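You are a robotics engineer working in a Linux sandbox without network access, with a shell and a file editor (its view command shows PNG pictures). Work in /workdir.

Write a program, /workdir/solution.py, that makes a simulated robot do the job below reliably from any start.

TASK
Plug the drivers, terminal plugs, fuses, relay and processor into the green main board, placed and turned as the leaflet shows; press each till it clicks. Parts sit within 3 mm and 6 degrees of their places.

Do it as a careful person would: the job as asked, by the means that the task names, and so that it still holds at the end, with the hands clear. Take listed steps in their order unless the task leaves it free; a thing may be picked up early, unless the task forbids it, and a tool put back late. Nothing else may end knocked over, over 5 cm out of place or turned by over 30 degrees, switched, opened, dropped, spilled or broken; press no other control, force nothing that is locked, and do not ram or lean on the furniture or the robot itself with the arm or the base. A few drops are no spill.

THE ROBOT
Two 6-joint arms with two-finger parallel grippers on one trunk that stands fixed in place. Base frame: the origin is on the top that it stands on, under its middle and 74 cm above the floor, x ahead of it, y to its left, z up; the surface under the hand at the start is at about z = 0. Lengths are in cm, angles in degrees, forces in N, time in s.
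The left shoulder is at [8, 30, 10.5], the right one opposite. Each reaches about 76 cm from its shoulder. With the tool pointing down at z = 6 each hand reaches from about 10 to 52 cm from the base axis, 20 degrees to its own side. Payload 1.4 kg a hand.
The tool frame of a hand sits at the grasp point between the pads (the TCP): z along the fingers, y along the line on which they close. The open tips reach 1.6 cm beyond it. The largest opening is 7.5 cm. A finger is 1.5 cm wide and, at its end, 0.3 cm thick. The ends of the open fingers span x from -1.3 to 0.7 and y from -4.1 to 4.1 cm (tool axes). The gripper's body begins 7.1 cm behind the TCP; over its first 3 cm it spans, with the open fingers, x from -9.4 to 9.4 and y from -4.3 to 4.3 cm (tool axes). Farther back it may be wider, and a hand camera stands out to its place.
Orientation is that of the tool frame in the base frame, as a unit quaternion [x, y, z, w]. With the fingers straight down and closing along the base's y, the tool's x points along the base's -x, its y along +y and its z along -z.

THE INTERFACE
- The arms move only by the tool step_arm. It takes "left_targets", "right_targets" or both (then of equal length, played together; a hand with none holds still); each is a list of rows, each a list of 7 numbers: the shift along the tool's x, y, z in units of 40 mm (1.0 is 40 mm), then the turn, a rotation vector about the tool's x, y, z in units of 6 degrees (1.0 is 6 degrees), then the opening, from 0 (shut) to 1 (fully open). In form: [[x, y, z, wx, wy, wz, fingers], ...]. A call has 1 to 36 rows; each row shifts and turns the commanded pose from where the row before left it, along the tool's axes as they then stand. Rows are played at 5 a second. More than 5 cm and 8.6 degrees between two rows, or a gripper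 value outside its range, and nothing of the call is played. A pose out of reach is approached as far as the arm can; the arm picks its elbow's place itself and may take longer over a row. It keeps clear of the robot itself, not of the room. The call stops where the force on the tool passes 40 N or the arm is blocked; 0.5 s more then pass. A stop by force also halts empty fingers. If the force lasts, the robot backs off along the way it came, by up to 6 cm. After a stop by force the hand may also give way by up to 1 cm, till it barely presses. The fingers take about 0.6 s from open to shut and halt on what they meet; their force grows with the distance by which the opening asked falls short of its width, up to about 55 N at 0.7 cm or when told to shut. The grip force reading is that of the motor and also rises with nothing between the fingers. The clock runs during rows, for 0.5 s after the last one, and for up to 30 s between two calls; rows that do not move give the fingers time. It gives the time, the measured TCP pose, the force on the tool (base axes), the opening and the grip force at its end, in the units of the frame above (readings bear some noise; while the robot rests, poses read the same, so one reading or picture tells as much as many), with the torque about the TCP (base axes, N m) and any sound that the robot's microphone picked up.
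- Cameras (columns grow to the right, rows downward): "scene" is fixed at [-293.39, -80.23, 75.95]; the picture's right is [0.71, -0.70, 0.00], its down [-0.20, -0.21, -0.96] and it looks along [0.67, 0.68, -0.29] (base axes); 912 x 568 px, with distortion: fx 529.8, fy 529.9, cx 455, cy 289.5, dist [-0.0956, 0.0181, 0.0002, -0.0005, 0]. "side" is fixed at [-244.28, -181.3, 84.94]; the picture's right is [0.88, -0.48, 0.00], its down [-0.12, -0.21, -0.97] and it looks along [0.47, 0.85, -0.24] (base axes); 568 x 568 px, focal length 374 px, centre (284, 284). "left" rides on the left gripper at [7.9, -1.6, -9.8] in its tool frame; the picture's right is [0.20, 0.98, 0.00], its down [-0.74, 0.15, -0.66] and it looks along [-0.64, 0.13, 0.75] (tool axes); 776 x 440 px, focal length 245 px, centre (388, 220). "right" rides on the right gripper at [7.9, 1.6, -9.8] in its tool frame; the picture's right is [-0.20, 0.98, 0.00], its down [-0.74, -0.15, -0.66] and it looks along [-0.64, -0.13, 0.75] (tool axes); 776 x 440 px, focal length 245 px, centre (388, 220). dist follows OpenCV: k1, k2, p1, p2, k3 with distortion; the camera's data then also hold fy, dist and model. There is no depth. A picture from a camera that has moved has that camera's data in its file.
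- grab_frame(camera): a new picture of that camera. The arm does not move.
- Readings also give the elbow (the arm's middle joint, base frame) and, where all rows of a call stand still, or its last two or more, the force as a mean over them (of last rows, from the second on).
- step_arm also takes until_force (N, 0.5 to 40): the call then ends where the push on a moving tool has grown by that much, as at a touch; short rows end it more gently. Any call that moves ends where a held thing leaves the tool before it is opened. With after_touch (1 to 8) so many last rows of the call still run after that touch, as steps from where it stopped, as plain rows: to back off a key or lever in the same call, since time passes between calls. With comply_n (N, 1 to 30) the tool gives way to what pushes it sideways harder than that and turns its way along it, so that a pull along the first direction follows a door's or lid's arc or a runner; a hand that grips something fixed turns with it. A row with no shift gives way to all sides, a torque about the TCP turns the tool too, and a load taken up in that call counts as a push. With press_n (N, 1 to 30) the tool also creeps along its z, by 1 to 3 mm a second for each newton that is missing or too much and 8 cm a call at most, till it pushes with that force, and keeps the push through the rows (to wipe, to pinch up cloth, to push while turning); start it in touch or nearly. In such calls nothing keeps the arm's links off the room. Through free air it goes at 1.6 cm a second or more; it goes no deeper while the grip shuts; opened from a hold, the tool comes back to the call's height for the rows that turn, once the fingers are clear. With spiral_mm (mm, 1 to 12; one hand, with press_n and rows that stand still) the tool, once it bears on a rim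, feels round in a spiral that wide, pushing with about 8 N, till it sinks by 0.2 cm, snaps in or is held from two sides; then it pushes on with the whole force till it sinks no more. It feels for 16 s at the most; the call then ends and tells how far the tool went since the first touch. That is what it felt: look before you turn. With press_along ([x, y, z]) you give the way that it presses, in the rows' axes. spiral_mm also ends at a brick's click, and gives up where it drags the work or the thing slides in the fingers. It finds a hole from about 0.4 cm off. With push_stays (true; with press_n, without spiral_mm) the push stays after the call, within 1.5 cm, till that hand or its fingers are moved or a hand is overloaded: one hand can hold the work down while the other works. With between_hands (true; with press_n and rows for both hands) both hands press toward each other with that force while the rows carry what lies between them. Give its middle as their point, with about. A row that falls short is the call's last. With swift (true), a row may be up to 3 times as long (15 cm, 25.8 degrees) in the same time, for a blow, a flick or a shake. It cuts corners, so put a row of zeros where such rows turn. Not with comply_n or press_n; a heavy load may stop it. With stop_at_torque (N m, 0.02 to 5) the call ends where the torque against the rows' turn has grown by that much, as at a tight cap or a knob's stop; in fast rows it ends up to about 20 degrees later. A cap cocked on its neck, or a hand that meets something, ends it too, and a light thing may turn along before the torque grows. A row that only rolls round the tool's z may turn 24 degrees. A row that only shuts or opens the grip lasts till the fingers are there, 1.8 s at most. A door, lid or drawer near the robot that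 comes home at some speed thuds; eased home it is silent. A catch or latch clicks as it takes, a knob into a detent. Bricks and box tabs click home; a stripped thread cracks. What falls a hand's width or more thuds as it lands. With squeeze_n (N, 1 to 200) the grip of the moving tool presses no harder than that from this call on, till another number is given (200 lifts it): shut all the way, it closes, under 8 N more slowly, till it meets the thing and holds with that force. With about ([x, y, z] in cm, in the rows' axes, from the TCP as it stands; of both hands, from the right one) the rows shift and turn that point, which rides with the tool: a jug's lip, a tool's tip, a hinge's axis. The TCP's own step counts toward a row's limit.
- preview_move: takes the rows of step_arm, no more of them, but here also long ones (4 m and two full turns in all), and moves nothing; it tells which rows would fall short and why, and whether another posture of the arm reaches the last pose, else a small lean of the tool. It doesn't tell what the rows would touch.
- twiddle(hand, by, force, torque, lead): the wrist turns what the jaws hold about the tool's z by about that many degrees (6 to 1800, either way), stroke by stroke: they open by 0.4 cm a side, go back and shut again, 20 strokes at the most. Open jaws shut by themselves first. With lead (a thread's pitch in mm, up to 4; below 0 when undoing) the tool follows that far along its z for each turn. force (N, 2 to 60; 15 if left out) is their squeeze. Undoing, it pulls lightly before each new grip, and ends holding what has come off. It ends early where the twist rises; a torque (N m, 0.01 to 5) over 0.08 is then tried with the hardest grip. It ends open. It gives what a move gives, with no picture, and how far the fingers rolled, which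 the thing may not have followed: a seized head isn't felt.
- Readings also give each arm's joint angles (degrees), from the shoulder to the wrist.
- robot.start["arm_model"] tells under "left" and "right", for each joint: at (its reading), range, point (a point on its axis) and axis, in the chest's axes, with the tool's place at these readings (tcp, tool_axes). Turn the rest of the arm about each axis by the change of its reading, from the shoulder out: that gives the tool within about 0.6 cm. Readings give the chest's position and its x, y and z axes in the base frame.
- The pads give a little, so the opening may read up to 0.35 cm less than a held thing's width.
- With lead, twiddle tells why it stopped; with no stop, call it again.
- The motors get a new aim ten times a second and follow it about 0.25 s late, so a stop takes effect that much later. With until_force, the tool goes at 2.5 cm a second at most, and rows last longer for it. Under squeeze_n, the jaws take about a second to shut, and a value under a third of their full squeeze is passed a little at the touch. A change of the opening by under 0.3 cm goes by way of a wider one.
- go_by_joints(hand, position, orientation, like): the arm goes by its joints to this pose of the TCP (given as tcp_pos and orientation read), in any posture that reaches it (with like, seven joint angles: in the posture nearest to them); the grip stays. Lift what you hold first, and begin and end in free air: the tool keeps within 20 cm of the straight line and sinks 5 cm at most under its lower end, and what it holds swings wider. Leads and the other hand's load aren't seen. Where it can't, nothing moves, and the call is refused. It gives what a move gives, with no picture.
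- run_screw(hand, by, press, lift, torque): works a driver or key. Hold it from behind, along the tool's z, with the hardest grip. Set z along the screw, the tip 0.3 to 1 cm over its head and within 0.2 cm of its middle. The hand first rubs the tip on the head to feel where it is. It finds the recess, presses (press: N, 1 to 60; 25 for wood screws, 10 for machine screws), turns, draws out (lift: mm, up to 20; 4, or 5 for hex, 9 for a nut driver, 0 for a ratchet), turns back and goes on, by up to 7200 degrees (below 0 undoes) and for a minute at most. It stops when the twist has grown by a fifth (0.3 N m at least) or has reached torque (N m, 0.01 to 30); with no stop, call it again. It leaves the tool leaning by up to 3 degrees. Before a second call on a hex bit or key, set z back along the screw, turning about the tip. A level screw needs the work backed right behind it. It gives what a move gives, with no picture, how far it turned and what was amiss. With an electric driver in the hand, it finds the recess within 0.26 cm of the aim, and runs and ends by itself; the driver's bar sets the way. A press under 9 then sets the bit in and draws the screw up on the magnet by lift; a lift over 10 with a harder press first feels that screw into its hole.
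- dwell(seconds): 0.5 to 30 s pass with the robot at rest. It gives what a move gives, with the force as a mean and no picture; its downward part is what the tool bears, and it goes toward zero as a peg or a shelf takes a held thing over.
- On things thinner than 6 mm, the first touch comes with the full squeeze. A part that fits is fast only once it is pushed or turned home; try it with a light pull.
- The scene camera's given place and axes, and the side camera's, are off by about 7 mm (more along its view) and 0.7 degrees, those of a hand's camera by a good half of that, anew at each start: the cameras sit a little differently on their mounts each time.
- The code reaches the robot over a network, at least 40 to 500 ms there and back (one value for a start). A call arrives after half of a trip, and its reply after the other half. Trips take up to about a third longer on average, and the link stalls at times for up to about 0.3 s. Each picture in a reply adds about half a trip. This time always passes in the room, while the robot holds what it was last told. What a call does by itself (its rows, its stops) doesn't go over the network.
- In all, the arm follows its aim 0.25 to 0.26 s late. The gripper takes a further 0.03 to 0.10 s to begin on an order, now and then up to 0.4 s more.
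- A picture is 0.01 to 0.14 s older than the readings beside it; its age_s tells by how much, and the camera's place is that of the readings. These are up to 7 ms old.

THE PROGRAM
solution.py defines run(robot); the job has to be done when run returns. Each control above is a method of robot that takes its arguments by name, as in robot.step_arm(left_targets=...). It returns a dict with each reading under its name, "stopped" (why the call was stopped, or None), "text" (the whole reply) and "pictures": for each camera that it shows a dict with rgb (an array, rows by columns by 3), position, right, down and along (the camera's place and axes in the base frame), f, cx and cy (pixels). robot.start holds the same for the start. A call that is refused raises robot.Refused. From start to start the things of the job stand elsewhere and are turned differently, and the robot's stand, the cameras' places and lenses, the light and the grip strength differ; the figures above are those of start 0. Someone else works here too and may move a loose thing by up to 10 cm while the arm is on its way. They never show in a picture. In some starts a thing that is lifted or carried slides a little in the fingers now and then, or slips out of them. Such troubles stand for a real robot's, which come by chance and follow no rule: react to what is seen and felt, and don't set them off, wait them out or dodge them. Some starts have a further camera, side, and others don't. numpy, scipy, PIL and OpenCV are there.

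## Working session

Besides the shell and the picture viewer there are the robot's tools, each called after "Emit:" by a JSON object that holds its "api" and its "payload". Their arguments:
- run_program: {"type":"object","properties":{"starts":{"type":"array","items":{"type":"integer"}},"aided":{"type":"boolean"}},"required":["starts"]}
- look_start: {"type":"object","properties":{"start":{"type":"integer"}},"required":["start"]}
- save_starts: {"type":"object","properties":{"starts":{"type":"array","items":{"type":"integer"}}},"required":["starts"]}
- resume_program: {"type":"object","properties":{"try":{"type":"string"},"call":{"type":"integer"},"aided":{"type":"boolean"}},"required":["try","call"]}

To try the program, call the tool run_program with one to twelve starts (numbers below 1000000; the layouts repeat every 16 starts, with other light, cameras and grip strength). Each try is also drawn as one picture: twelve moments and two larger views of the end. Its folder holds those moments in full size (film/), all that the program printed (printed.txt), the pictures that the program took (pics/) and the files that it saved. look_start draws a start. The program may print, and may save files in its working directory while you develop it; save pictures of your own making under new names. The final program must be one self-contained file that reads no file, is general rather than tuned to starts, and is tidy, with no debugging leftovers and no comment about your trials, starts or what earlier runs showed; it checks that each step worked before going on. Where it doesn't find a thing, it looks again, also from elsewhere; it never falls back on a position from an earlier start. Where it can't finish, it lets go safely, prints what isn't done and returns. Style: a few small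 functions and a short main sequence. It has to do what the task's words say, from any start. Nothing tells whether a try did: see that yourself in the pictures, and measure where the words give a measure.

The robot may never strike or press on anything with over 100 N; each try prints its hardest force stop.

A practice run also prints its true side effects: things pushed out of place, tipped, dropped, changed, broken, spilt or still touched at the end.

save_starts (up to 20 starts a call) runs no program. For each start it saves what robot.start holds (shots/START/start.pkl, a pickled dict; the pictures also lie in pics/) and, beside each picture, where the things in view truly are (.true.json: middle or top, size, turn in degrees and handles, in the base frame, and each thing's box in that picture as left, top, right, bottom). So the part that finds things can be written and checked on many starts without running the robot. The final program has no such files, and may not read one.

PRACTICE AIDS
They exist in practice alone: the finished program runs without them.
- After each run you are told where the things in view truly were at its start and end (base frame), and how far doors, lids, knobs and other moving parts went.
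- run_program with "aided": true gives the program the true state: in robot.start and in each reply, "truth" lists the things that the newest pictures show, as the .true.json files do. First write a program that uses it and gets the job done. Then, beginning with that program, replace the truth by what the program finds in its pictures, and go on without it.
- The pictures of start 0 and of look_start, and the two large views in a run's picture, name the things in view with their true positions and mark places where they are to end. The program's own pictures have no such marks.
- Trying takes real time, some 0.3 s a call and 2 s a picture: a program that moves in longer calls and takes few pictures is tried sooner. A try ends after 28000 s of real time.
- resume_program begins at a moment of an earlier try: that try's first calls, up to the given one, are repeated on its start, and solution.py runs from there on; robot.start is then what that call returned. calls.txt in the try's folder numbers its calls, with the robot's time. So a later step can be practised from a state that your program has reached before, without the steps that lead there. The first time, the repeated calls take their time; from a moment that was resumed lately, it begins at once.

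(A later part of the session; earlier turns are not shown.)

```bash
cd /workdir && cat src/s1_geom.py src/s2_models.py src/s3_arm.py
```

```text
"""Plugs the sixteen parts of the axis drive unit into its main board.

The hand cameras find every thing by comparing pictures with box models. The main board also serves to
calibrate the arm. Each part is gripped, laid down anew if it lies badly, lined up over its socket by sight,
pressed home and checked. Lengths are in cm, angles in degrees, poses are 4 x 4 matrices in the base frame.
"""
from collections import Counter
from copy import copy
from dataclasses import dataclass, replace
from functools import cache
from itertools import product

import cv2
import numpy as np
from numpy.lib.stride_tricks import sliding_window_view
from scipy.ndimage import maximum_filter
from scipy.optimize import least_squares
from scipy.spatial import ConvexHull
from scipy.spatial.transform import Rotation


class Setback(Exception):
    """A step did not work out; the part has to be looked at afresh."""


# ---------------------------------------------------------------- poses

def shift(x=0., y=0., z=0.):
    offset = np.stack(np.broadcast_arrays(x, y, z), -1)
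    pose = np.tile(np.eye(4), offset.shape[:-1] + (1, 1))
    pose[..., :3, 3] = offset
    return pose


def spin(axis, angle):
    i, j = {'x': (1, 2), 'y': (2, 0), 'z': (0, 1)}[axis]
    cos, sin = np.cos(np.radians(angle)), np.sin(np.radians(angle))
    pose = shift(0 * cos)
    pose[..., i, i], pose[..., i, j], pose[..., j, i], pose[..., j, j] = cos, -sin, sin, cos
    return pose


def from_vector(vector):
    """The pose of a shift and a rotation vector."""
    pose = shift(*vector[:3])
    pose[:3, :3] = Rotation.from_rotvec(vector[3:], degrees=True).as_matrix()
    return pose


def inverse(pose):
    return np.linalg.inv(pose)


def carry(pose, points):
    return np.asarray(points) @ np.swapaxes(pose[..., :3, :3], -1, -2) + pose[..., None, :3, 3]


def gap(a, b):
    """Shift and rotation vector, along the outer axes, that lead from pose a to pose b."""
    return np.r_[b[:3, 3] - a[:3, 3], Rotation.from_matrix(b[:3, :3] @ a[:3, :3].T).as_rotvec(degrees=True)]


def nudge(pose, vector):
    """The opposite of gap."""
    return shift(*pose[:3, 3]) @ from_vector(vector) @ shift(*-pose[:3, 3]) @ pose


def angle_between(a, b):
    return np.degrees(np.arccos(np.clip(((a[..., :3, :3] * b[..., :3, :3]).sum((-1, -2)) - 1) / 2, -1, 1)))


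def distance(a, b):
    return np.linalg.norm(a[..., :3, 3] - b[..., :3, 3], axis=-1)


def heading(vector):
    return np.degrees(np.arctan2(vector[..., 1], vector[..., 0]))


def unit(vector):
    return vector / np.linalg.norm(vector, axis=-1, keepdims=True)


def levelled(pose):
    return shift(*pose[:2, 3]) @ spin('z', heading(pose[:3, 0]))


def upended(up):
    """A turn that brings this direction onto the z axis."""
    return spin('y', -np.degrees(np.arccos(np.clip(up[..., 2], -1, 1)))) @ spin('z', -heading(up))


def around(point, radius):
    """The point, and others near it on its level."""
    return point + np.stack(combinations(*[np.linspace(-radius, radius, 3)] * 2, [0]), -1)


def combinations(*ranges):
    return [grid.ravel() for grid in np.meshgrid(*ranges, indexing='ij')]


DOWN = spin('y', 180)
CHANCE = np.random.default_rng(0)


# ---------------------------------------------------------------- the things, as sets of boxes

# The ranges of hue, saturation and brightness in which each paint shows, with the table's grey as white.
PAINTS = dict(red=(-12, 10, .42, 1, .2, 2), orange=(16, 32, .45, 1, .45, 3), yellow=(41, 64, .4, 1, .5, 3),
              green=(100, 138, .35, 1, .15, 2), blue=(212, 236, .42, 1, .2, 2), purple=(248, 280, .2, .7, .15, 1),
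              black=(-180, 540, 0, .4, 0, .42), slate=(-180, 540, 0, .4, 0, .55), plate=(-180, 540, 0, .2, .1, .8),
              metal=(-180, 540, 0, .2, .4, 2), white=(-180, 540, 0, .2, .45, 2), gold=(25, 55, .35, .9, .1, 1.2),
              wood=(25, 55, .3, .8, .15, .9), pcb=(120, 160, .25, .8, .15, .75), teal=(180, 212, .18, .55, .35, 1.3),
              table=(-180, 540, 0, .1, .5, 1.3), paper=(-180, 540, 0, .2, 1.15, 3))
PAINT = {name: number for number, name in enumerate(PAINTS)}


def box(paint, x, y, width, depth, bottom, top):
    return [[x - width / 2, y - depth / 2, bottom, x + width / 2, y + depth / 2, top, PAINT[paint]]]


def rim(paint, x, y, width, depth, bottom, top, wall=.23):
    return sum((box(paint, x + side * (width - wall) / 2, y, wall, depth, bottom, top)
                + box(paint, x, y + side * (depth - wall) / 2, width, wall, bottom, top) for side in (-1, 1)), [])


def corners(boxes):
    return np.where(list(product((0, 1), repeat=3)), boxes[:, None, 3:6], boxes[:, None, :3])


# A part's origin is the end of its tongue. Its first box is the body, by which it is gripped.
def plug():
    boxes = box('green', 0, 0, 2.17, 1.34, .8, 2.58) + box('green', 0, 0, 1.74, .5, 0, .8)
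    for x in np.linspace(-.762, .762, 4):
        boxes += box('black', x, .16, .29, .49, 2.58, 2.59) + box('metal', x, -.67, .24, .24, 1.69, 1.93)
    return boxes


def driver(paint):
    boxes = box(paint, 0, 0, 2.17, 2.52, .95, 1.2) + box('gold', 0, 0, .6, 2.6, 0, .8)
    boxes += box(paint, 0, 0, 2.35, 3.6, .8, .95)
    for x in np.linspace(-1.008, 1.008, 7):
        boxes += box(paint, x, 0, .15, 2.52, 1.2, 2.45)
    for x, y in product((-.7, 0, .7), (-1.51, 1.51)):
        boxes += box('black', x, y, .3, .18, .95, 1)
    return boxes


def fuse(paint):
    return box(paint, 0, 0, 2.85, .76, .8, 2.88) + box('metal', 0, 0, 2.38, .1, 0, .8)


def relay():
    return (box('black', 0, 0, 2.72, 2.72, .8, 3.22) + box('black', 0, 0, 1.78, 1, 0, .8)
            + box('white', 0, .27, 1.62, .37, 3.22, 3.23) + box('white', 0, -.28, 2.14, .37, 3.22, 3.23))


def processor():
    boxes = box('metal', 0, 0, 4.56, 2.8, 1, 2.04) + box('gold', 0, 0, 3.8, .6, 0, .8)
    boxes += box('purple', 0, 0, 5.2, 3.4, .8, 1) + box('white', 0, .63, 3.45, .38, 2.04, 2.05)
    for row in range(4):
        boxes += box('red', 0, -.28 - .21 * row, .7 - .2 * row, .21, 2.04, 2.05)
    return boxes


# What goes where on the main board, in the order of the leaflet. Every part is turned like the board.
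SOCKETS = [*(('plug', x, 5.8) for x in np.linspace(-11, 11, 6)),
           *(('red driver', x, .4) for x in (-11, -6.6, 2.2)), *(('blue driver', x, .4) for x in (-2.2, 6.6, 11)),
           ('yellow fuse', -10.8, -4.8), ('orange fuse', -5.4, -4.8), ('relay', .8, -4.8), ('processor', 8.8, -4.8)]
SEAT, TONGUE = 1.9, .8


def main_board():
    boxes = box('plate', 0, 0, 30, 18, 0, .6) + box('pcb', 0, 0, 28, 15, 1.64, 1.8)
    sizes = dict(plug=(2.38, 1.18), driver=(1.12, 3.12), fuse=(2.9, .7), relay=(2.3, 1.5), processor=(4.32, 1.1))
    patches = dict(driver=(2.94, 4.24), fuse=(3.84, 1.85))
    for kind, x, y in SOCKETS:
        paint, _, family = kind.rpartition(' ')
        boxes += rim('green' if kind == 'plug' else 'black', x, y, *sizes[family], 1.8, 2.68)
        if paint:
            boxes += box(paint, x, y, *patches[family], 1.8, 1.81)
    return boxes


def tray(holders):
    boxes = box('wood', 0, 0, 15, 25, 0, .99) + box('teal', 0, 0, 15, 25, .99, 1)
    for (y, x), size in zip(product((8.3, 2.8, -2.7, -8.3), (-3.8, 3.8)), holders):
        boxes += rim('slate', x, y, *size, 1, 1.9)
    return boxes


def leaflet():
    return sum((box('slate', 0, y, 42, .5, 0, min(2 * y + 19.5, 27)) for y in np.arange(-9.5, 12, .5)),
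               box('slate', 0, 24, 200, 24, 0, 60))


MODELS = {name: np.array(boxes) for name, boxes in {
    'plug': plug(), 'red driver': driver('red'), 'blue driver': driver('blue'), 'yellow fuse': fuse('yellow'),
    'orange fuse': fuse('orange'), 'relay': relay(), 'processor': processor(), 'main board': main_board(),
    'tray A': tray([(1.2, 3.2)] * 6 + [(3, .8)] * 2), 'tray B': tray([(2.5, 1.3)] * 6 + [(4.4, 1.2), (2.4, 1.6)]),
    'leaflet': leaflet(), 'idle arm': box('slate', 14, 0, 44, 16, 0, 45),
    'shoulder': box('slate', 0, 0, 9, 9, -10.5, 4), 'upper arm': box('slate', 0, 0, 8, 10, -4, 31),
    'trunk': box('slate', 0, 0, 8, 8, 0, 16) + box('slate', 0, 0, 11, 11, 0, 1) + box('slate', 5, 30, 11, 22, 0, 1) + box('slate', 5, -30, 11, 22, 0, 1),
}.items()}


@dataclass(eq=False)
class Thing:
    """Share and cover tell how well its pattern and its colours matched the pictures."""
    kind: str
    pose: np.ndarray
    share: float = 0.
    cover: float = 0.
    slips: np.ndarray = 0.
    boxes: np.ndarray = None

    def __post_init__(self):
        self.boxes = MODELS[self.kind] if self.boxes is None else self.boxes

    @property
    def size(self):
        return self.boxes[:, 3:6].max(0) - self.boxes[:, :3].min(0)

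    @property
    def middle(self):
        return carry(self.pose, [(0, 0, self.size[2] / 2)])[0]

    @property
    def corners(self):
        return carry(self.pose, corners(self.boxes))


def body_middle(kind):
    return np.array([0, 0, (TONGUE + MODELS[kind][:, 5].max()) / 2])


def merit(thing):
    """How believable a match is; parts seldom lie on their heads."""
    return thing.share + thing.cover - .25 * (thing.pose[2, 2] < -.5)


# ---------------------------------------------------------------- the arm

JOINT_LOW = np.array([-140, -80, 22, -86, 5, -116])
JOINT_HIGH = np.array([140, 112, 165, 86, 175, 116])
UPPER_ARM, FOREARM, WRIST = 26.4, np.array([24.5, 6.]), 7.4
FLANGE = DOWN @ shift(4.4, 0, 16.62)
FULL_OPENING = 7.5
# Cross sections of a finger from its tip back: z, least x, greatest x, thickness.
FINGER = np.array([(1.6, -.55, .55, .25), (.5, -1.4, .6, .55), (-.7, -2.3, .65, .9), (-2, -3.4, .7, 1.4),
                   (-3.3, -4.6, .8, 1.9), (-5.1, -6.8, .85, 2.45), (-6.9, -9.5, .9, 2.45)])
# What the readings miss: joint offsets, joint sag per cm of lever, the camera's mount, the arm's foot.
USUAL_ERRORS = np.r_[[0] * 6, 0, .01, .003, .04, .05, 0, [0] * 6, 0, 0, -.1, 0, -1, 0]
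ERROR_SPREAD = np.r_[.1, .7, .7, 2.5, 2.5, 2.5, 0, .007, .01, .02, .02, .02, [.4] * 3, [.35] * 3, 0, 0, .2, .4, .5, 0]


def finger_points(width):
    """Corners of both fingers in the tool frame, by finger and cross section."""
    return np.array([[[(x, side * (width / 2 + y), z) for x in (x0, x1) for y in (0, thick)]
                      for z, x0, x1, thick in FINGER] for side in (-1, 1)])


class Arm:
    """One arm: its kinematics as read and as calibrated, and its moves."""

    def __init__(self, robot, name):
        self.robot, self.name, self.reply = robot, name, robot.start
        self.side = 1 if name == 'left' else -1
        self.foot = np.array([6., 30. * self.side, 10.5])
        self.aim, self.adrift, self.opening = self.reading(), True, FULL_OPENING
        self.given_mount = inverse(self.aim) @ camera_pose(robot.start['pictures'][name])
        self.errors = USUAL_ERRORS

    def reading(self):
        pose = shift(*self.reply[self.name + '_tcp_pos'])
        pose[:3, :3] = Rotation.from_quat(self.reply[self.name + '_orientation']).as_matrix()
        return pose

    def width(self):
        return self.reply[self.name + '_grip_width']

    def joints(self):
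        return self.solve(self.reading())

    def mount(self):
        return self.given_mount @ from_vector(self.errors[12:18])

    def links(self, q):
        """The frames of the six links as read; the last is the tool."""
        a, b, c, d, e, f = np.moveaxis(q, -1, 0)
        frames = [shift(*self.foot) @ spin('z', -self.side * a)]
        for step in (shift(2) @ spin('y', b), shift(z=UPPER_ARM) @ spin('y', c - 90),
                     shift(FOREARM[0], 0, FOREARM[1]) @ spin('y', d - 90),
                     shift(z=-WRIST) @ spin('x', self.side * (e - 90)), spin('z', self.side * f) @ FLANGE):
            frames.append(frames[-1] @ step)
        return frames

    def solve(self, pose):
        """The joint angles at which the tool reads this pose; beyond reach the elbow comes out straight."""
        wrist = shift(*-self.foot) @ pose @ inverse(FLANGE)
        turn = heading(wrist[..., :3, 3])
        m = spin('z', -turn) @ wrist
        pitch, lean = np.arctan2(m[..., 0, 2], m[..., 2, 2]), np.arcsin(np.clip(-m[..., 1, 2], -1, 1))
        x, z = m[..., 0, 3] - 2 + WRIST * np.sin(pitch), m[..., 2, 3] + WRIST * np.cos(pitch)
        fore = np.hypot(*FOREARM)
        bend = np.arccos(np.clip((x * x + z * z - UPPER_ARM ** 2 - fore ** 2) / (2 * UPPER_ARM * fore), -1, 1))
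        shoulder = np.degrees(np.arctan2(x, z) - np.arctan2(fore * np.sin(bend), UPPER_ARM + fore * np.cos(bend)))
        elbow = np.degrees(bend) + heading(FOREARM)
        return np.stack([-self.side * turn, shoulder, elbow, np.degrees(pitch) - shoulder - elbow + 180,
                         90 + self.side * np.degrees(lean), self.side * heading(m[..., 1, 1::-1])], -1)

    def deflection(self, q):
        """By how much the joints truly stand off their readings."""
        frames = self.links(q)
        hand = carry(frames[5], [(-4.4, 0, -9)])[..., 0, :]
        levers = [np.cross(hand - frame[..., :3, 3], frame[..., :3, axis])[..., 2]
                  for frame, axis in zip(frames, (2, 1, 1, 1, 0, 2))]
        return self.errors[:6] + self.errors[6:12] * np.stack(levers, -1) * [0, 1, 1, 1, self.side, self.side]

    def tool(self, q=None):
        """Where the tool truly is at these joint readings, or now."""
        q = self.joints() if q is None else q
        return self.stance() @ self.links(q + self.deflection(q))[5]

    def stance(self):
        return shift(*self.foot) @ from_vector(self.errors[18:]) @ shift(*-self.foot)

    def posture(self, pose):
        """The joint readings at which the tool truly has this pose."""
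        q = self.solve(inverse(self.stance()) @ pose)
        return q - self.deflection(q)

    def leeway(self, pose):
        """Degrees left to the nearest joint stop at this pose; below 0 it is out of reach."""
        q = self.posture(pose)
        return np.minimum(q - JOINT_LOW, JOINT_HIGH - q).min(-1) - 10 * np.maximum(distance(self.tool(q), pose) - .2, 0)

    def outline(self, q, width):
        """Points on the fingertips, and points on the rest of the hand and on the wrist."""
        fingers = finger_points(0)
        fingers = np.concatenate([fingers, (fingers[:, 1:] + fingers[:, :-1]) / 2], 1)
        fingers = np.concatenate([fingers, (fingers[:, :, :2] + fingers[:, :, 2:]) / 2], 2).reshape(-1, 3)
        tips = fingers[:, 2] > -1.5
        fingers = fingers + np.multiply.outer(width / 2, np.repeat([(0, -1, 0), (0, 1, 0)], len(fingers) // 2, 0))
        camera = carry(self.mount(), list(product((-1.5, 0, 1.5), (-1.5, 0, 1.5), (-2.2, 0))))
        housing = [*product(np.linspace(-9.6, 1, 6), (-4.5, 4.5), (-6.3, -9.2)), *product((-9.6, 1), (-2.2, 0, 2.2), (-6.3,)),
                   *product((-7, -1.8), (-2.6, 2.6), (-13, -17, -21))]
        tool, wrist = self.tool(q), self.links(q)[3]
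        return carry(tool, fingers[..., tips, :]), np.concatenate([
            carry(tool, fingers[..., ~tips, :]), carry(tool, [*camera, *housing]),
            carry(wrist, list(product((-3, 4, 10), (-3, 3), (-10, 0))))], -2)

    def elbow_room(self, q):
        """By how much the hand could come nearer to the arm's own foot and upper arm."""
        points = np.concatenate(self.outline(q, FULL_OPENING), -2)
        by_arm, by_foot = carry(inverse(self.links(q)[1]), points), points - self.foot
        return np.minimum(np.linalg.norm(by_arm - np.clip(by_arm * [0, 0, 1], 0, UPPER_ARM), axis=-1) - 7,
                          np.linalg.norm(by_foot - np.minimum(by_foot * [0, 0, 1], 0), axis=-1) - 8.5).min(-1)

    def play(self, poses, **options):
        """Commands a row for each pose (as read)."""
        for first in range(0, len(poses), 36):
            rows = []
            for pose in poses[first:first + 36]:
                step = gap(np.eye(4), inverse(self.aim) @ pose) / [4, 4, 4, 6, 6, 6]
                rows.append([*step.tolist(), float(self.opening / FULL_OPENING)])
                self.aim = pose
            self.reply = self.robot.step_arm(**{self.name + '_targets': rows}, **options)
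            if self.reply['stopped'] or 'out of reach' in self.reply['text']:
                self.aim, self.adrift = self.reading(), True
                raise Setback(self.reply['stopped'] or 'the arm fell short')

    def anchor(self):
        """After a call that was cut short, makes the commanded pose known again."""
        if self.adrift:
            self.reply = self.robot.go_by_joints(hand=self.name, position=self.aim[:3, 3].tolist(),
                                                 orientation=Rotation.from_matrix(self.aim[:3, :3]).as_quat().tolist())
            self.adrift = False

    def spaced(self, postures, stride):
        """Poses (as read) along straight joint moves through the postures, a row apart."""
        line = np.vstack([np.linspace(a, b, 30) for a, b in zip(postures, postures[1:])])
        poses = self.links(line)[5]
        rows = np.maximum(distance(poses[1:], poses[:-1]) / stride, angle_between(poses[1:], poses[:-1]) / 8)
        rows = np.r_[0, np.cumsum(np.maximum(rows, np.abs(np.diff(line, axis=0)).max(1) / 14))]
        marks = np.linspace(0, rows[-1], int(rows[-1]) + 2)[1:]
        return list(self.links(np.stack([np.interp(marks, rows, joint) for joint in line.T], 1))[5])

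    def follow(self, *legs, stride=4.):
        """Moves through runs of postures, without cutting the corners between the runs."""
        starts = [self.solve(self.aim)] + [leg[-1] for leg in legs]
        self.play([pose for start, leg in zip(starts, legs) for pose in self.spaced([start, *leg], stride)])

    def slide(self, pose, stride=1.5):
        """A short straight move to a true pose."""
        start = self.tool(self.solve(self.aim))
        self.follow([self.posture(nudge(start, gap(start, pose) * share)) for share in (.3, .7, 1)], stride=stride)

    def settle(self, pose, within):
        """Brings the tool exactly to a true pose nearby; a fading quiver frees the joints from their friction."""
        target = pose
        for _ in range(3):
            quiver = np.outer([0, .5, -.45, .4, -.35, .25, 0], [1, 1, -1, 1, 1, 1])
            self.play(self.links(self.posture(target) + quiver)[5])
            if distance(self.tool(), pose) < within:
                return
            target = nudge(target, .8 * np.clip(gap(self.tool(), pose), -.8, .8))

    def grip(self, opening, **options):
        self.opening = min(opening, FULL_OPENING)
        self.play([self.aim], **options)
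```

```bash
cd /workdir && cat src/s4_vision.py
```

```text
# ---------------------------------------------------------------- pictures

FOCAL, CENTRE, FRAME = 244.6, np.array([387.5, 219.5]), (0, 0, 776, 440)


def camera_pose(picture):
    pose = shift(*picture['position'])
    pose[:3, :3] = Rotation.from_matrix(np.transpose([picture[axis] for axis in ('right', 'down', 'along')])).as_matrix()
    return pose


def project(points):
    return points[..., :2] / np.maximum(points[..., 2:], .3) * FOCAL + CENTRE


def sample(image, pixels):
    """The image's values at these places, and zero outside it."""
    u, v = np.moveaxis(np.rint(pixels).astype(int), -1, 0)
    inside = (u >= 0) & (v >= 0) & (u < image.shape[1]) & (v < image.shape[0])
    return (image[v * inside, u * inside].T * inside.T).T


def blur(image, sigma):
    return cv2.GaussianBlur(image, (0, 0), sigma)


def grow(image, radius):
    return cv2.dilate(image, cv2.getStructuringElement(cv2.MORPH_ELLIPSE, (2 * radius + 1, 2 * radius + 1)))


def open_view(mount, width, margin):
    """One where the hand's camera looks past the hand, else zero."""
    hidden = np.zeros(FRAME[:1:-1], np.uint8)
    pieces = [finger[i:i + 2].reshape(-1, 3) for finger in finger_points(width) for i in range(len(FINGER) - 1)]
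    for piece in (*pieces, list(product((-9.6, 1.1), (-4.7, 4.7), (-7, -12)))):
        cv2.fillConvexPoly(hidden, cv2.convexHull(np.int32(project(carry(inverse(mount), piece)).round())), 1)
    return 1 - grow(hidden, margin)


@cache
def palette(white):
    """For each paint and each colour code, how well the colour suits the paint, from zero to one."""
    colours = np.float32(np.stack(combinations(*[np.arange(1.5, 256, 4)] * 3), -1) / white)
    hue, saturation, brightness = cv2.cvtColor(colours[None], cv2.COLOR_RGB2HSV)[0].T

    def within(values, low, high, soft):
        return np.clip(1 + np.minimum(values - low, high - values) / soft, 0, 1)

    return np.array([within((hue + 35) % 360 - 35, h0, h1, 9) * within(saturation, s0, s1, .13)
                     * within(brightness, v0, v1, .05 + .25 * brightness) for h0, h1, s0, s1, v0, v1 in PAINTS.values()])


class Shot:
    """A picture of a hand's camera."""

    def __init__(self, arm, picture, white=None):
        self.arm, self.rgb, self.width = arm, picture['rgb'], arm.width()
        self.joints = arm.solve(camera_pose(picture) @ inverse(arm.given_mount))
        self.place()
        self.white = white or table_grey([self])

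    def place(self):
        """Works out the camera's pose by the arm's present calibration."""
        self.camera = self.arm.tool(self.joints) @ self.arm.mount()
        self.open = open_view(self.arm.mount(), self.width, 14 if self.arm.errors is USUAL_ERRORS else 4)
        limbs = [Thing(*limb) for limb in zip(('shoulder', 'upper arm'), self.arm.links(self.joints))]
        self.open[render(limbs, self.camera)[1] >= 0] = 0

    def facing(self, point):
        """The picture as if the camera had been turned toward the point."""
        turn, lens = upended(unit(carry(inverse(self.camera), [point])[0])), np.c_[np.eye(3, 2) * FOCAL, [*CENTRE, 1]]
        shot = copy(self)
        shot.camera = self.camera @ inverse(turn)
        shot.rgb, shot.open = (cv2.warpPerspective(image, lens @ turn[:3, :3] @ inverse(lens), FRAME[2:]) for image in (self.rgb, self.open))
        return shot

    def pixels(self, points):
        return project(carry(inverse(self.camera), points))

    def codes(self, window=FRAME):
        return np.int32(crop(self.rgb, window) >> 2) @ np.int32([4096, 64, 1])

    def likeness(self, paint):
        return palette(self.white)[PAINT[paint]][self.codes()]

    def window(self, thing, margin):
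        pixels = self.pixels(thing.corners).reshape(-1, 2)
        size = np.array(FRAME[2:])
        return (*np.int32(np.clip(pixels.min(0) - margin, 0, size - 8)), *np.int32(np.clip(pixels.max(0) + margin, 8, size)))


def table_grey(shots):
    """The commonest pale colour straight below the camera."""
    spread = np.stack(combinations(np.arange(-20, 20), np.arange(-20, 20), [0]), -1)
    colours = np.float32(np.vstack([sample(shot.rgb * shot.open[..., None], shot.pixels(spread + shot.camera[:3, 3] * [1, 1, 0]))
                                    for shot in shots]))
    pale = colours[(np.ptp(colours, axis=1) < .3 * colours.mean(1)) & (colours.mean(1) > 60)]
    return tuple(np.median(pale, 0)) if len(pale) > 20 else (150., 150., 150.)


def sharpness(camera, view, points):
    """How well a camera shows each of these points on the table; zero where it does not."""
    local = carry(inverse(camera), points)
    return sample(view, project(local)) * (40 * camera[..., 2, 3, None] / (local ** 2).sum(-1)) ** 2


def sharpest(shots, points, count):
    """The shots that show these points best."""
    ranked = sorted(((np.sqrt(sharpness(shot.camera, shot.open, points)).mean(), shot) for shot in shots), key=lambda pair: -pair[0])
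    return [shot for value, shot in ranked[:count] if value > .3 * ranked[0][0]]


def crop(image, window):
    return image[window[1]:window[3], window[0]:window[2]]


# ---------------------------------------------------------------- comparing pictures with the boxes

def render(things, camera, window=FRAME, fine=1):
    """For each pixel, or each of fine x fine parts of it: the depth, and the face (3 x paint + axis, or -1)."""
    u, v = (np.float32((np.arange(window[i] * fine, window[i + 2] * fine) + .5) / fine - .5 - CENTRE[i]) / FOCAL
            for i in (0, 1))
    depth, face = np.full((len(v), len(u)), np.inf, np.float32), np.full((len(v), len(u)), -1, np.int16)
    for thing in things:
        pose = inverse(camera) @ thing.pose
        axes, eye = np.float32(pose[:3, :3, None, None]), inverse(pose)[:3, 3]
        slope = 1 / (axes[0] * u + (axes[1] * v[:, None] + axes[2]) + 1e-12)
        pixels = np.maximum((project(carry(pose, corners(thing.boxes))) - window[:2] + .5) * fine, 0).astype(int)
        for block, (u0, v0), (u1, v1) in zip(thing.boxes, pixels.min(1), pixels.max(1) + 1):
            area = np.s_[..., v0:v1, u0:u1]
            low, high = (np.float32(side - eye)[:, None, None] * slope[area] for side in (block[:3], block[3:6]))
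            entry = np.minimum(low, high)
            near = entry.max(0)
            hit = (near <= np.maximum(low, high).min(0)) & (near < depth[area]) & (near > 0)
            np.copyto(depth[area], near, where=hit)
            np.copyto(face[area], np.where(entry[2] == near, np.int16(2), entry[1] == near) + np.int16(3 * block[6]), where=hit)
    return depth, face


def smooth(image, weight, sigma):
    return blur(image * weight[..., None], sigma) / (blur(weight, sigma)[..., None] + 1e-6)


def imitate(seen, usable, face, fine):
    """Paints the faces in the colours that they have in the picture, before what surrounds them there."""
    def shrink(image):
        return cv2.resize(image, usable.shape[::-1], interpolation=cv2.INTER_AREA)

    cover = shrink(np.float32(face >= 0))
    ground = (1 - cover)[..., None] * smooth(seen, (1 - grow(np.ceil(cover), 2)) * usable, 2.5)
    faces = face[fine // 2::fine, fine // 2::fine]
    inside = (faces >= 0) & (usable > 0)
    colours = np.zeros((3 * len(PAINTS) + 1, 3), np.float32)
    counts = np.bincount(faces[inside], minlength=len(colours))[:, None]
    for _ in range(3):
        rest = (seen - blur(shrink(colours[face]) + ground, .75))[inside]
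        colours += np.stack([np.bincount(faces[inside], channel, len(colours)) for channel in rest.T], 1) / (counts + 1)
    return blur(shrink(colours[face]) + ground, .75)


def accounted(shot, faces, window=FRAME, slack=4):
    """For each pixel, how well these faces and the table account for its colour."""
    paints, codes = np.where(faces < 0, PAINT['table'], faces // 3), shot.codes(window)
    return np.max([palette(shot.white)[paint][codes] * grow(np.uint8(paints == paint), slack) for paint in np.unique(paints)], 0, initial=slack / 16)


def compare(shot, thing, others, sigma, fine):
    """The normal equations for the nudge that makes the thing's edges meet those in the picture, the share of
    the pattern there that the thing explains, and the area of colour that it alone accounts for."""
    window = shot.window(thing, 8)
    seen = crop(shot.rgb, window) / np.float32(shot.white)
    depth, face = render([thing], shot.camera, window, fine)
    depth, paints = -grow(-depth[fine // 2::fine, fine // 2::fine], 3), face[fine // 2::fine, fine // 2::fine] // 3
    behind, backdrop = render(others, shot.camera, window)
    hidden = -grow(-behind, 2) < depth - .7
    usable = np.float32(crop(shot.open, window) * ~(hidden & (depth < 1e3)))
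    weight = usable * (depth < 1e3)
    drawn, seen = (smooth(image, weight, sigma) - smooth(image, weight, 3 * sigma + 2)
                   for image in (imitate(seen, usable, face, fine), seen))
    contrast = grow((drawn ** 2).sum(2), 2)
    edges = (weight > 0) & (contrast > .001)
    if edges.sum() < 30:
        return np.zeros((6, 7)), 0., 0.
    ray = np.c_[(np.argwhere(edges)[:, ::-1] + window[:2] - CENTRE) / FOCAL, np.ones(edges.sum())]
    across, down = (cv2.Sobel(drawn, -1, *order, scale=FOCAL / 8)[edges] for order in ((1, 0), (0, 1)))
    slope = np.stack([across, down, -across * ray[:, :1] - down * ray[:, 1:2]], 2) / depth[edges][:, None, None]
    slope = -slope @ shot.camera[:3, :3].T
    lever = carry(shot.camera, ray * depth[edges][:, None]) - thing.pose[:3, 3]
    rest = (seen - drawn)[edges]
    rows = np.concatenate([slope, np.radians(np.cross(lever[:, None], slope)), rest[..., None]], 2)
    misfit = (rest ** 2).sum(1)
    rows = (rows / np.sqrt(1 + misfit / (3 * np.median(misfit) + contrast[edges] / 4))[:, None, None]).reshape(-1, 7)
    gain = (accounted(shot, 3 * paints, window, 1) - accounted(shot, backdrop, window)) * usable
    area = gain[paints >= 0] @ depth[paints >= 0] ** 3 / FOCAL ** 2 / distance(shot.camera, thing.pose)
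    return rows[:, :6].T @ rows, 1 - misfit.sum() / (seen[edges] ** 2).sum(), area


def fit(shots, thing, blurs, others=(), fine=2, stiffness=(.01, .01, .01, 1e-4, 1e-4, 1e-4)):
    """Moves a thing till it matches the pictures, each of which may show it slightly shifted."""
    start, slips = thing.pose, np.zeros((len(shots), 6)) + thing.slips
    tie = np.eye(6) * (15 if len(shots) > 1 else 1e7)
    for sigma in blurs:
        equations, shares, areas = map(np.array, zip(*(
            compare(shot, replace(thing, pose=nudge(thing.pose, slip)), others, sigma, fine) for shot, slip in zip(shots, slips))))
        equations[..., 6:] += equations[..., :6] @ slips[..., None]
        give = np.linalg.solve(equations[..., :6] + tie, equations)
        total = (tie @ give).sum(0)
        step = np.linalg.solve(total[:, :6] + np.diag(stiffness), total[:, 6] + stiffness * gap(thing.pose, start))
        slips = give @ np.r_[-step, 1]
        thing = Thing(thing.kind, nudge(thing.pose, step), shares.mean(), areas.mean() / thing.size.prod() ** (2 / 3), slips, thing.boxes)
    return thing


# ---------------------------------------------------------------- finding the large things

CHART = np.stack(np.meshgrid(np.arange(-20, 100, .5), np.arange(-100, 100, .5), [0.], indexing='ij'), -1)[:, :, 0]


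def locate(shots, marks, step=4, shun=None):
    """The level pose at which the marks (paint, point, weight) best lie on their paints, and how well they do."""
    charts = {}
    for paint in {paint for paint, _, _ in marks}:
        images = [(shot.likeness(paint) - .4) * shot.open for shot in shots]
        for z in {point[2] for name, point, _ in marks if name == paint}:
            pixels = [shot.pixels(CHART + [0, 0, z]) for shot in shots]
            charts[paint, z] = blur(sum(map(sample, images, pixels)) / np.float32(
                .5 + sum(sample(shot.open, at) for shot, at in zip(shots, pixels))), 1)
    best = (-np.inf, None)
    for yaw in range(0, 360, step):
        score = sum(weight * np.roll(charts[paint, point[2]], np.int32(np.rint(-2 * carry(spin('z', yaw), [point])[0, :2])), (0, 1))
                    for paint, point, weight in marks) / sum(abs(weight) for _, _, weight in marks)
        if shun is not None:
            score[np.linalg.norm(CHART - shun[:3, 3], axis=-1) < 15] = -1
        if score.max() > best[0]:
            best = score.max(), shift(*CHART.reshape(-1, 3)[score.argmax()]) @ spin('z', yaw)
    return best[::-1]


BOARD_MARKS = [*((kind.split()[0], (x + dx, y + dy, 1.8), 2) for kind, x, y in SOCKETS if 'driver' in kind
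                 for dx, dy in product((-1, 1), (-1.3, 1.3))),
               *((kind.split()[0], (x, y + dy, 1.8), 2) for kind, x, y in SOCKETS if 'fuse' in kind for dy in (-.6, .6)),
               *(('pcb', (x, y, 1.8), 1) for x in np.linspace(-13.2, 13.2, 7) for y in (-6.7, .4, 4.3, 6.7)),
               *(('pcb', (x, y, 1.8), -1) for x, y in [*product((-11, -4, 4, 11), (-8.5, 8.5)), *product((-15, 15), (-5, 0, 5))])]
BOARD_POINTS = np.array([point for _, point, _ in BOARD_MARKS])
TRAY_MARKS = [*(('teal', (x, y, 1), 1) for x in (-6.7, 0, 6.7) for y in (-11.7, -5.5, 0, 5.5, 11.7)),
              *(('teal', (x, y, 1), -1) for x, y in [*product((-8.3, 8.3), (-11, -4, 4, 11)), *product((-6, 0, 6), (-13.3, 13.3))])]
# Dark pictures, pale pictures and bare paper on the leaflet, by the way up its leaning sheet.
LEAFLET_PRINT = {25.3: 'o  ....   .....  ....  o', 21.3: 'o  ##### . ooo . oooo  o', 17.5: 'o  ..... ...     ....  o',
                 13.0: 'o  ooooo . ooooooooooo o', 9.0: 'o    ..........        o', 5.0: 'o ooooo . #####  ##### o'}
LEAFLET_MARKS = [(paint, (2 * column - 23, .454 * up - 9.5, .891 * up), weight)
                 for up, row in LEAFLET_PRINT.items() for column, sign in enumerate(row)
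                 for paint, weight in {'#': [('slate', 4)], 'o': [('paper', -1), ('slate', -.5)],
                                       '.': [('paper', 1), ('slate', -1)], ' ': []}[sign]]


# ---------------------------------------------------------------- finding the parts

def hints(shots, things, kind):
    """A chart of where the colour of this kind shows in a small patch that nothing known accounts for."""
    paint = dict(plug='green', relay='black', processor='purple').get(kind, kind.split()[0])
    points, sums = CHART + [0, 0, 1.4], np.zeros(CHART.shape)
    for shot in shots:
        usual = accounted(shot, render(things, shot.camera)[1])
        layers = np.dstack([np.maximum(shot.likeness(paint) - usual, 0), 1 - usual, np.ones_like(usual)])
        sums += sample(blur(layers, 2), shot.pixels(points)) * np.sqrt(sharpness(shot.camera, shot.open, points))[..., None]
    own, strange = np.moveaxis(sums[..., :2] / (sums[..., 2:] + .3), 2, 0)
    return (blur(own, 2.5) - blur(own, 7)) * (1 - blur(strange, 8)) * (4 if kind == 'processor' else 1)


@cache
def rests(kind):
    """The directions of a part that point up when it rests on a level surface."""
    hull = ConvexHull(corners(MODELS[kind][np.ptp(corners(MODELS[kind]), axis=1).prod(1) > .1]).reshape(-1, 3))
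    ups = unit(np.unique(-hull.equations[:, :3].round(3) + 0, axis=0))
    rocked = spin('z', np.arange(0, 360, 45)[:, None, None]) @ upended(ups)
    heights = -carry(spin('x', np.array([[0], [13]])) @ rocked, hull.points - body_middle(kind))[..., 2].min(-1)
    return ups[(heights[:, 1] > heights[:, 0]).all(0)]


def sketches(kind, poses, rays):
    """The face (or -1) that each ray meets, for a part in each of many poses before the camera."""
    back = np.float32(inverse(poses))
    eye, slope = back[:, :3, 3].T[..., None], 1 / (np.moveaxis(back[:, :3, :3], 1, 0) @ np.float32(rays.T) + 1e-9)
    depth, faces = np.full(slope.shape[1:], np.inf, np.float32), np.full(slope.shape[1:], -1, np.int8)
    for block in np.float32(MODELS[kind]):
        low, high = (block[:3, None, None] - eye) * slope, (block[3:6, None, None] - eye) * slope
        entry = np.minimum(low, high)
        near = entry.max(0)
        hit = (near <= np.maximum(low, high).min(0)) & (near < depth)
        np.copyto(depth, near, where=hit)
        np.copyto(faces, np.where(entry[2] == near, np.int8(2), entry[1] == near) + np.int8(3 * block[6]), where=hit)
    return faces


def resemblance(shot, things, kind, point, turns, places):
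    """How well a part's colours and edges suit a picture that faces the point, for each turn and place."""
    cell = np.linalg.norm(Thing(kind, None).size) / 26 / np.linalg.norm(point - shot.camera[:3, 3])
    rays = np.stack(np.meshgrid(*[np.arange(-29, 30) * cell] * 2, [1], indexing='ij'), -1)[:, :, 0]
    faces = sketches(kind, inverse(shot.camera) @ shift(*point) @ turns, rays[15:-15, 15:-15].reshape(-1, 3)).reshape(-1, 29, 29)
    colours, codes, usual, visible = (sample(image, project(rays)) for image in (
        np.log(blur(shot.rgb, .8) + 25.), shot.codes(), accounted(shot, render(things, shot.camera)[1]), shot.open))
    layers = [(faces // 3 == paint, palette(shot.white)[paint][codes] - usual) for paint in np.unique(np.int8(MODELS[kind][:, 6]))]
    for step in ((0, 1), (1, 0), (1, 1), (1, -1)):
        contrast = np.minimum(np.abs(colours - np.roll(colours, step, (0, 1))).max(2) / .25, 1)
        layers.append((faces != np.roll(faces, step, (1, 2)), .4 * (contrast - .4)))
    exact = sum(np.float32(sketch.reshape(-1, 841)) @ sliding_window_view(np.float32(image * visible), (29, 29)).reshape(-1, 841).T
                for sketch, image in layers).reshape(-1, 31, 31)
    u, v = np.int32(np.clip((shot.pixels(places) - CENTRE) / FOCAL / cell + 15.5, 0, 30)).T
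    return (exact + 2 * maximum_filter(exact, (1, 3, 3)) + 2 * maximum_filter(exact, (1, 5, 5)))[:, u, v]


def guesses(shots, things, kind, point, count):
    """The few poses near a point, among all turns, in which a part best resembles the pictures."""
    steps = np.arange(60)
    ups = np.vstack([rests(kind), (spin('z', 137.5 * steps) @ spin('y', np.degrees(np.arccos(1 - (steps + .5) / 30))))[:, :3, 2]])
    turns = (spin('z', np.arange(0, 360, 15)[:, None]) @ upended(ups) @ shift(*-Thing(kind, np.eye(4)).middle)).reshape(-1, 4, 4)
    places = point + np.stack(combinations(*[np.arange(-1.8, 1.9, .2)] * 2, np.arange(-1.2, 1.5, .2)), -1)
    score = sum(resemblance(shot, things, kind, point, turns, places) for shot in shots)
    best, where = score.max(1), score.argmax(1)
    for _ in range(count):
        turn = best.argmax()
        yield Thing(kind, shift(*places[where[turn]]) @ turns[turn])
        best[np.min([angle_between(turns, turns[turn] @ spin('z', half)) for half in (0, 180)], 0) < 25] = -np.inf


def recognise(shots, things, kind, point):
    """The part of this kind that best matches the pictures near a point."""
    shots = [shot.facing(point) for shot in shots]
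    rough = sorted((fit(shots, guess, (4, 3, 2, 2, 1.5, 1), things) for guess in guesses(shots, things, kind, point, 6)), key=merit)
    return max((fit(shots, replace(part, pose=part.pose @ spin('z', turn)), (2, 1.5, 1, 1, .7, .7), things)
                for part in rough[-2:] for turn in range(0, 360, 90 if kind == 'relay' else 180)), key=merit)
```

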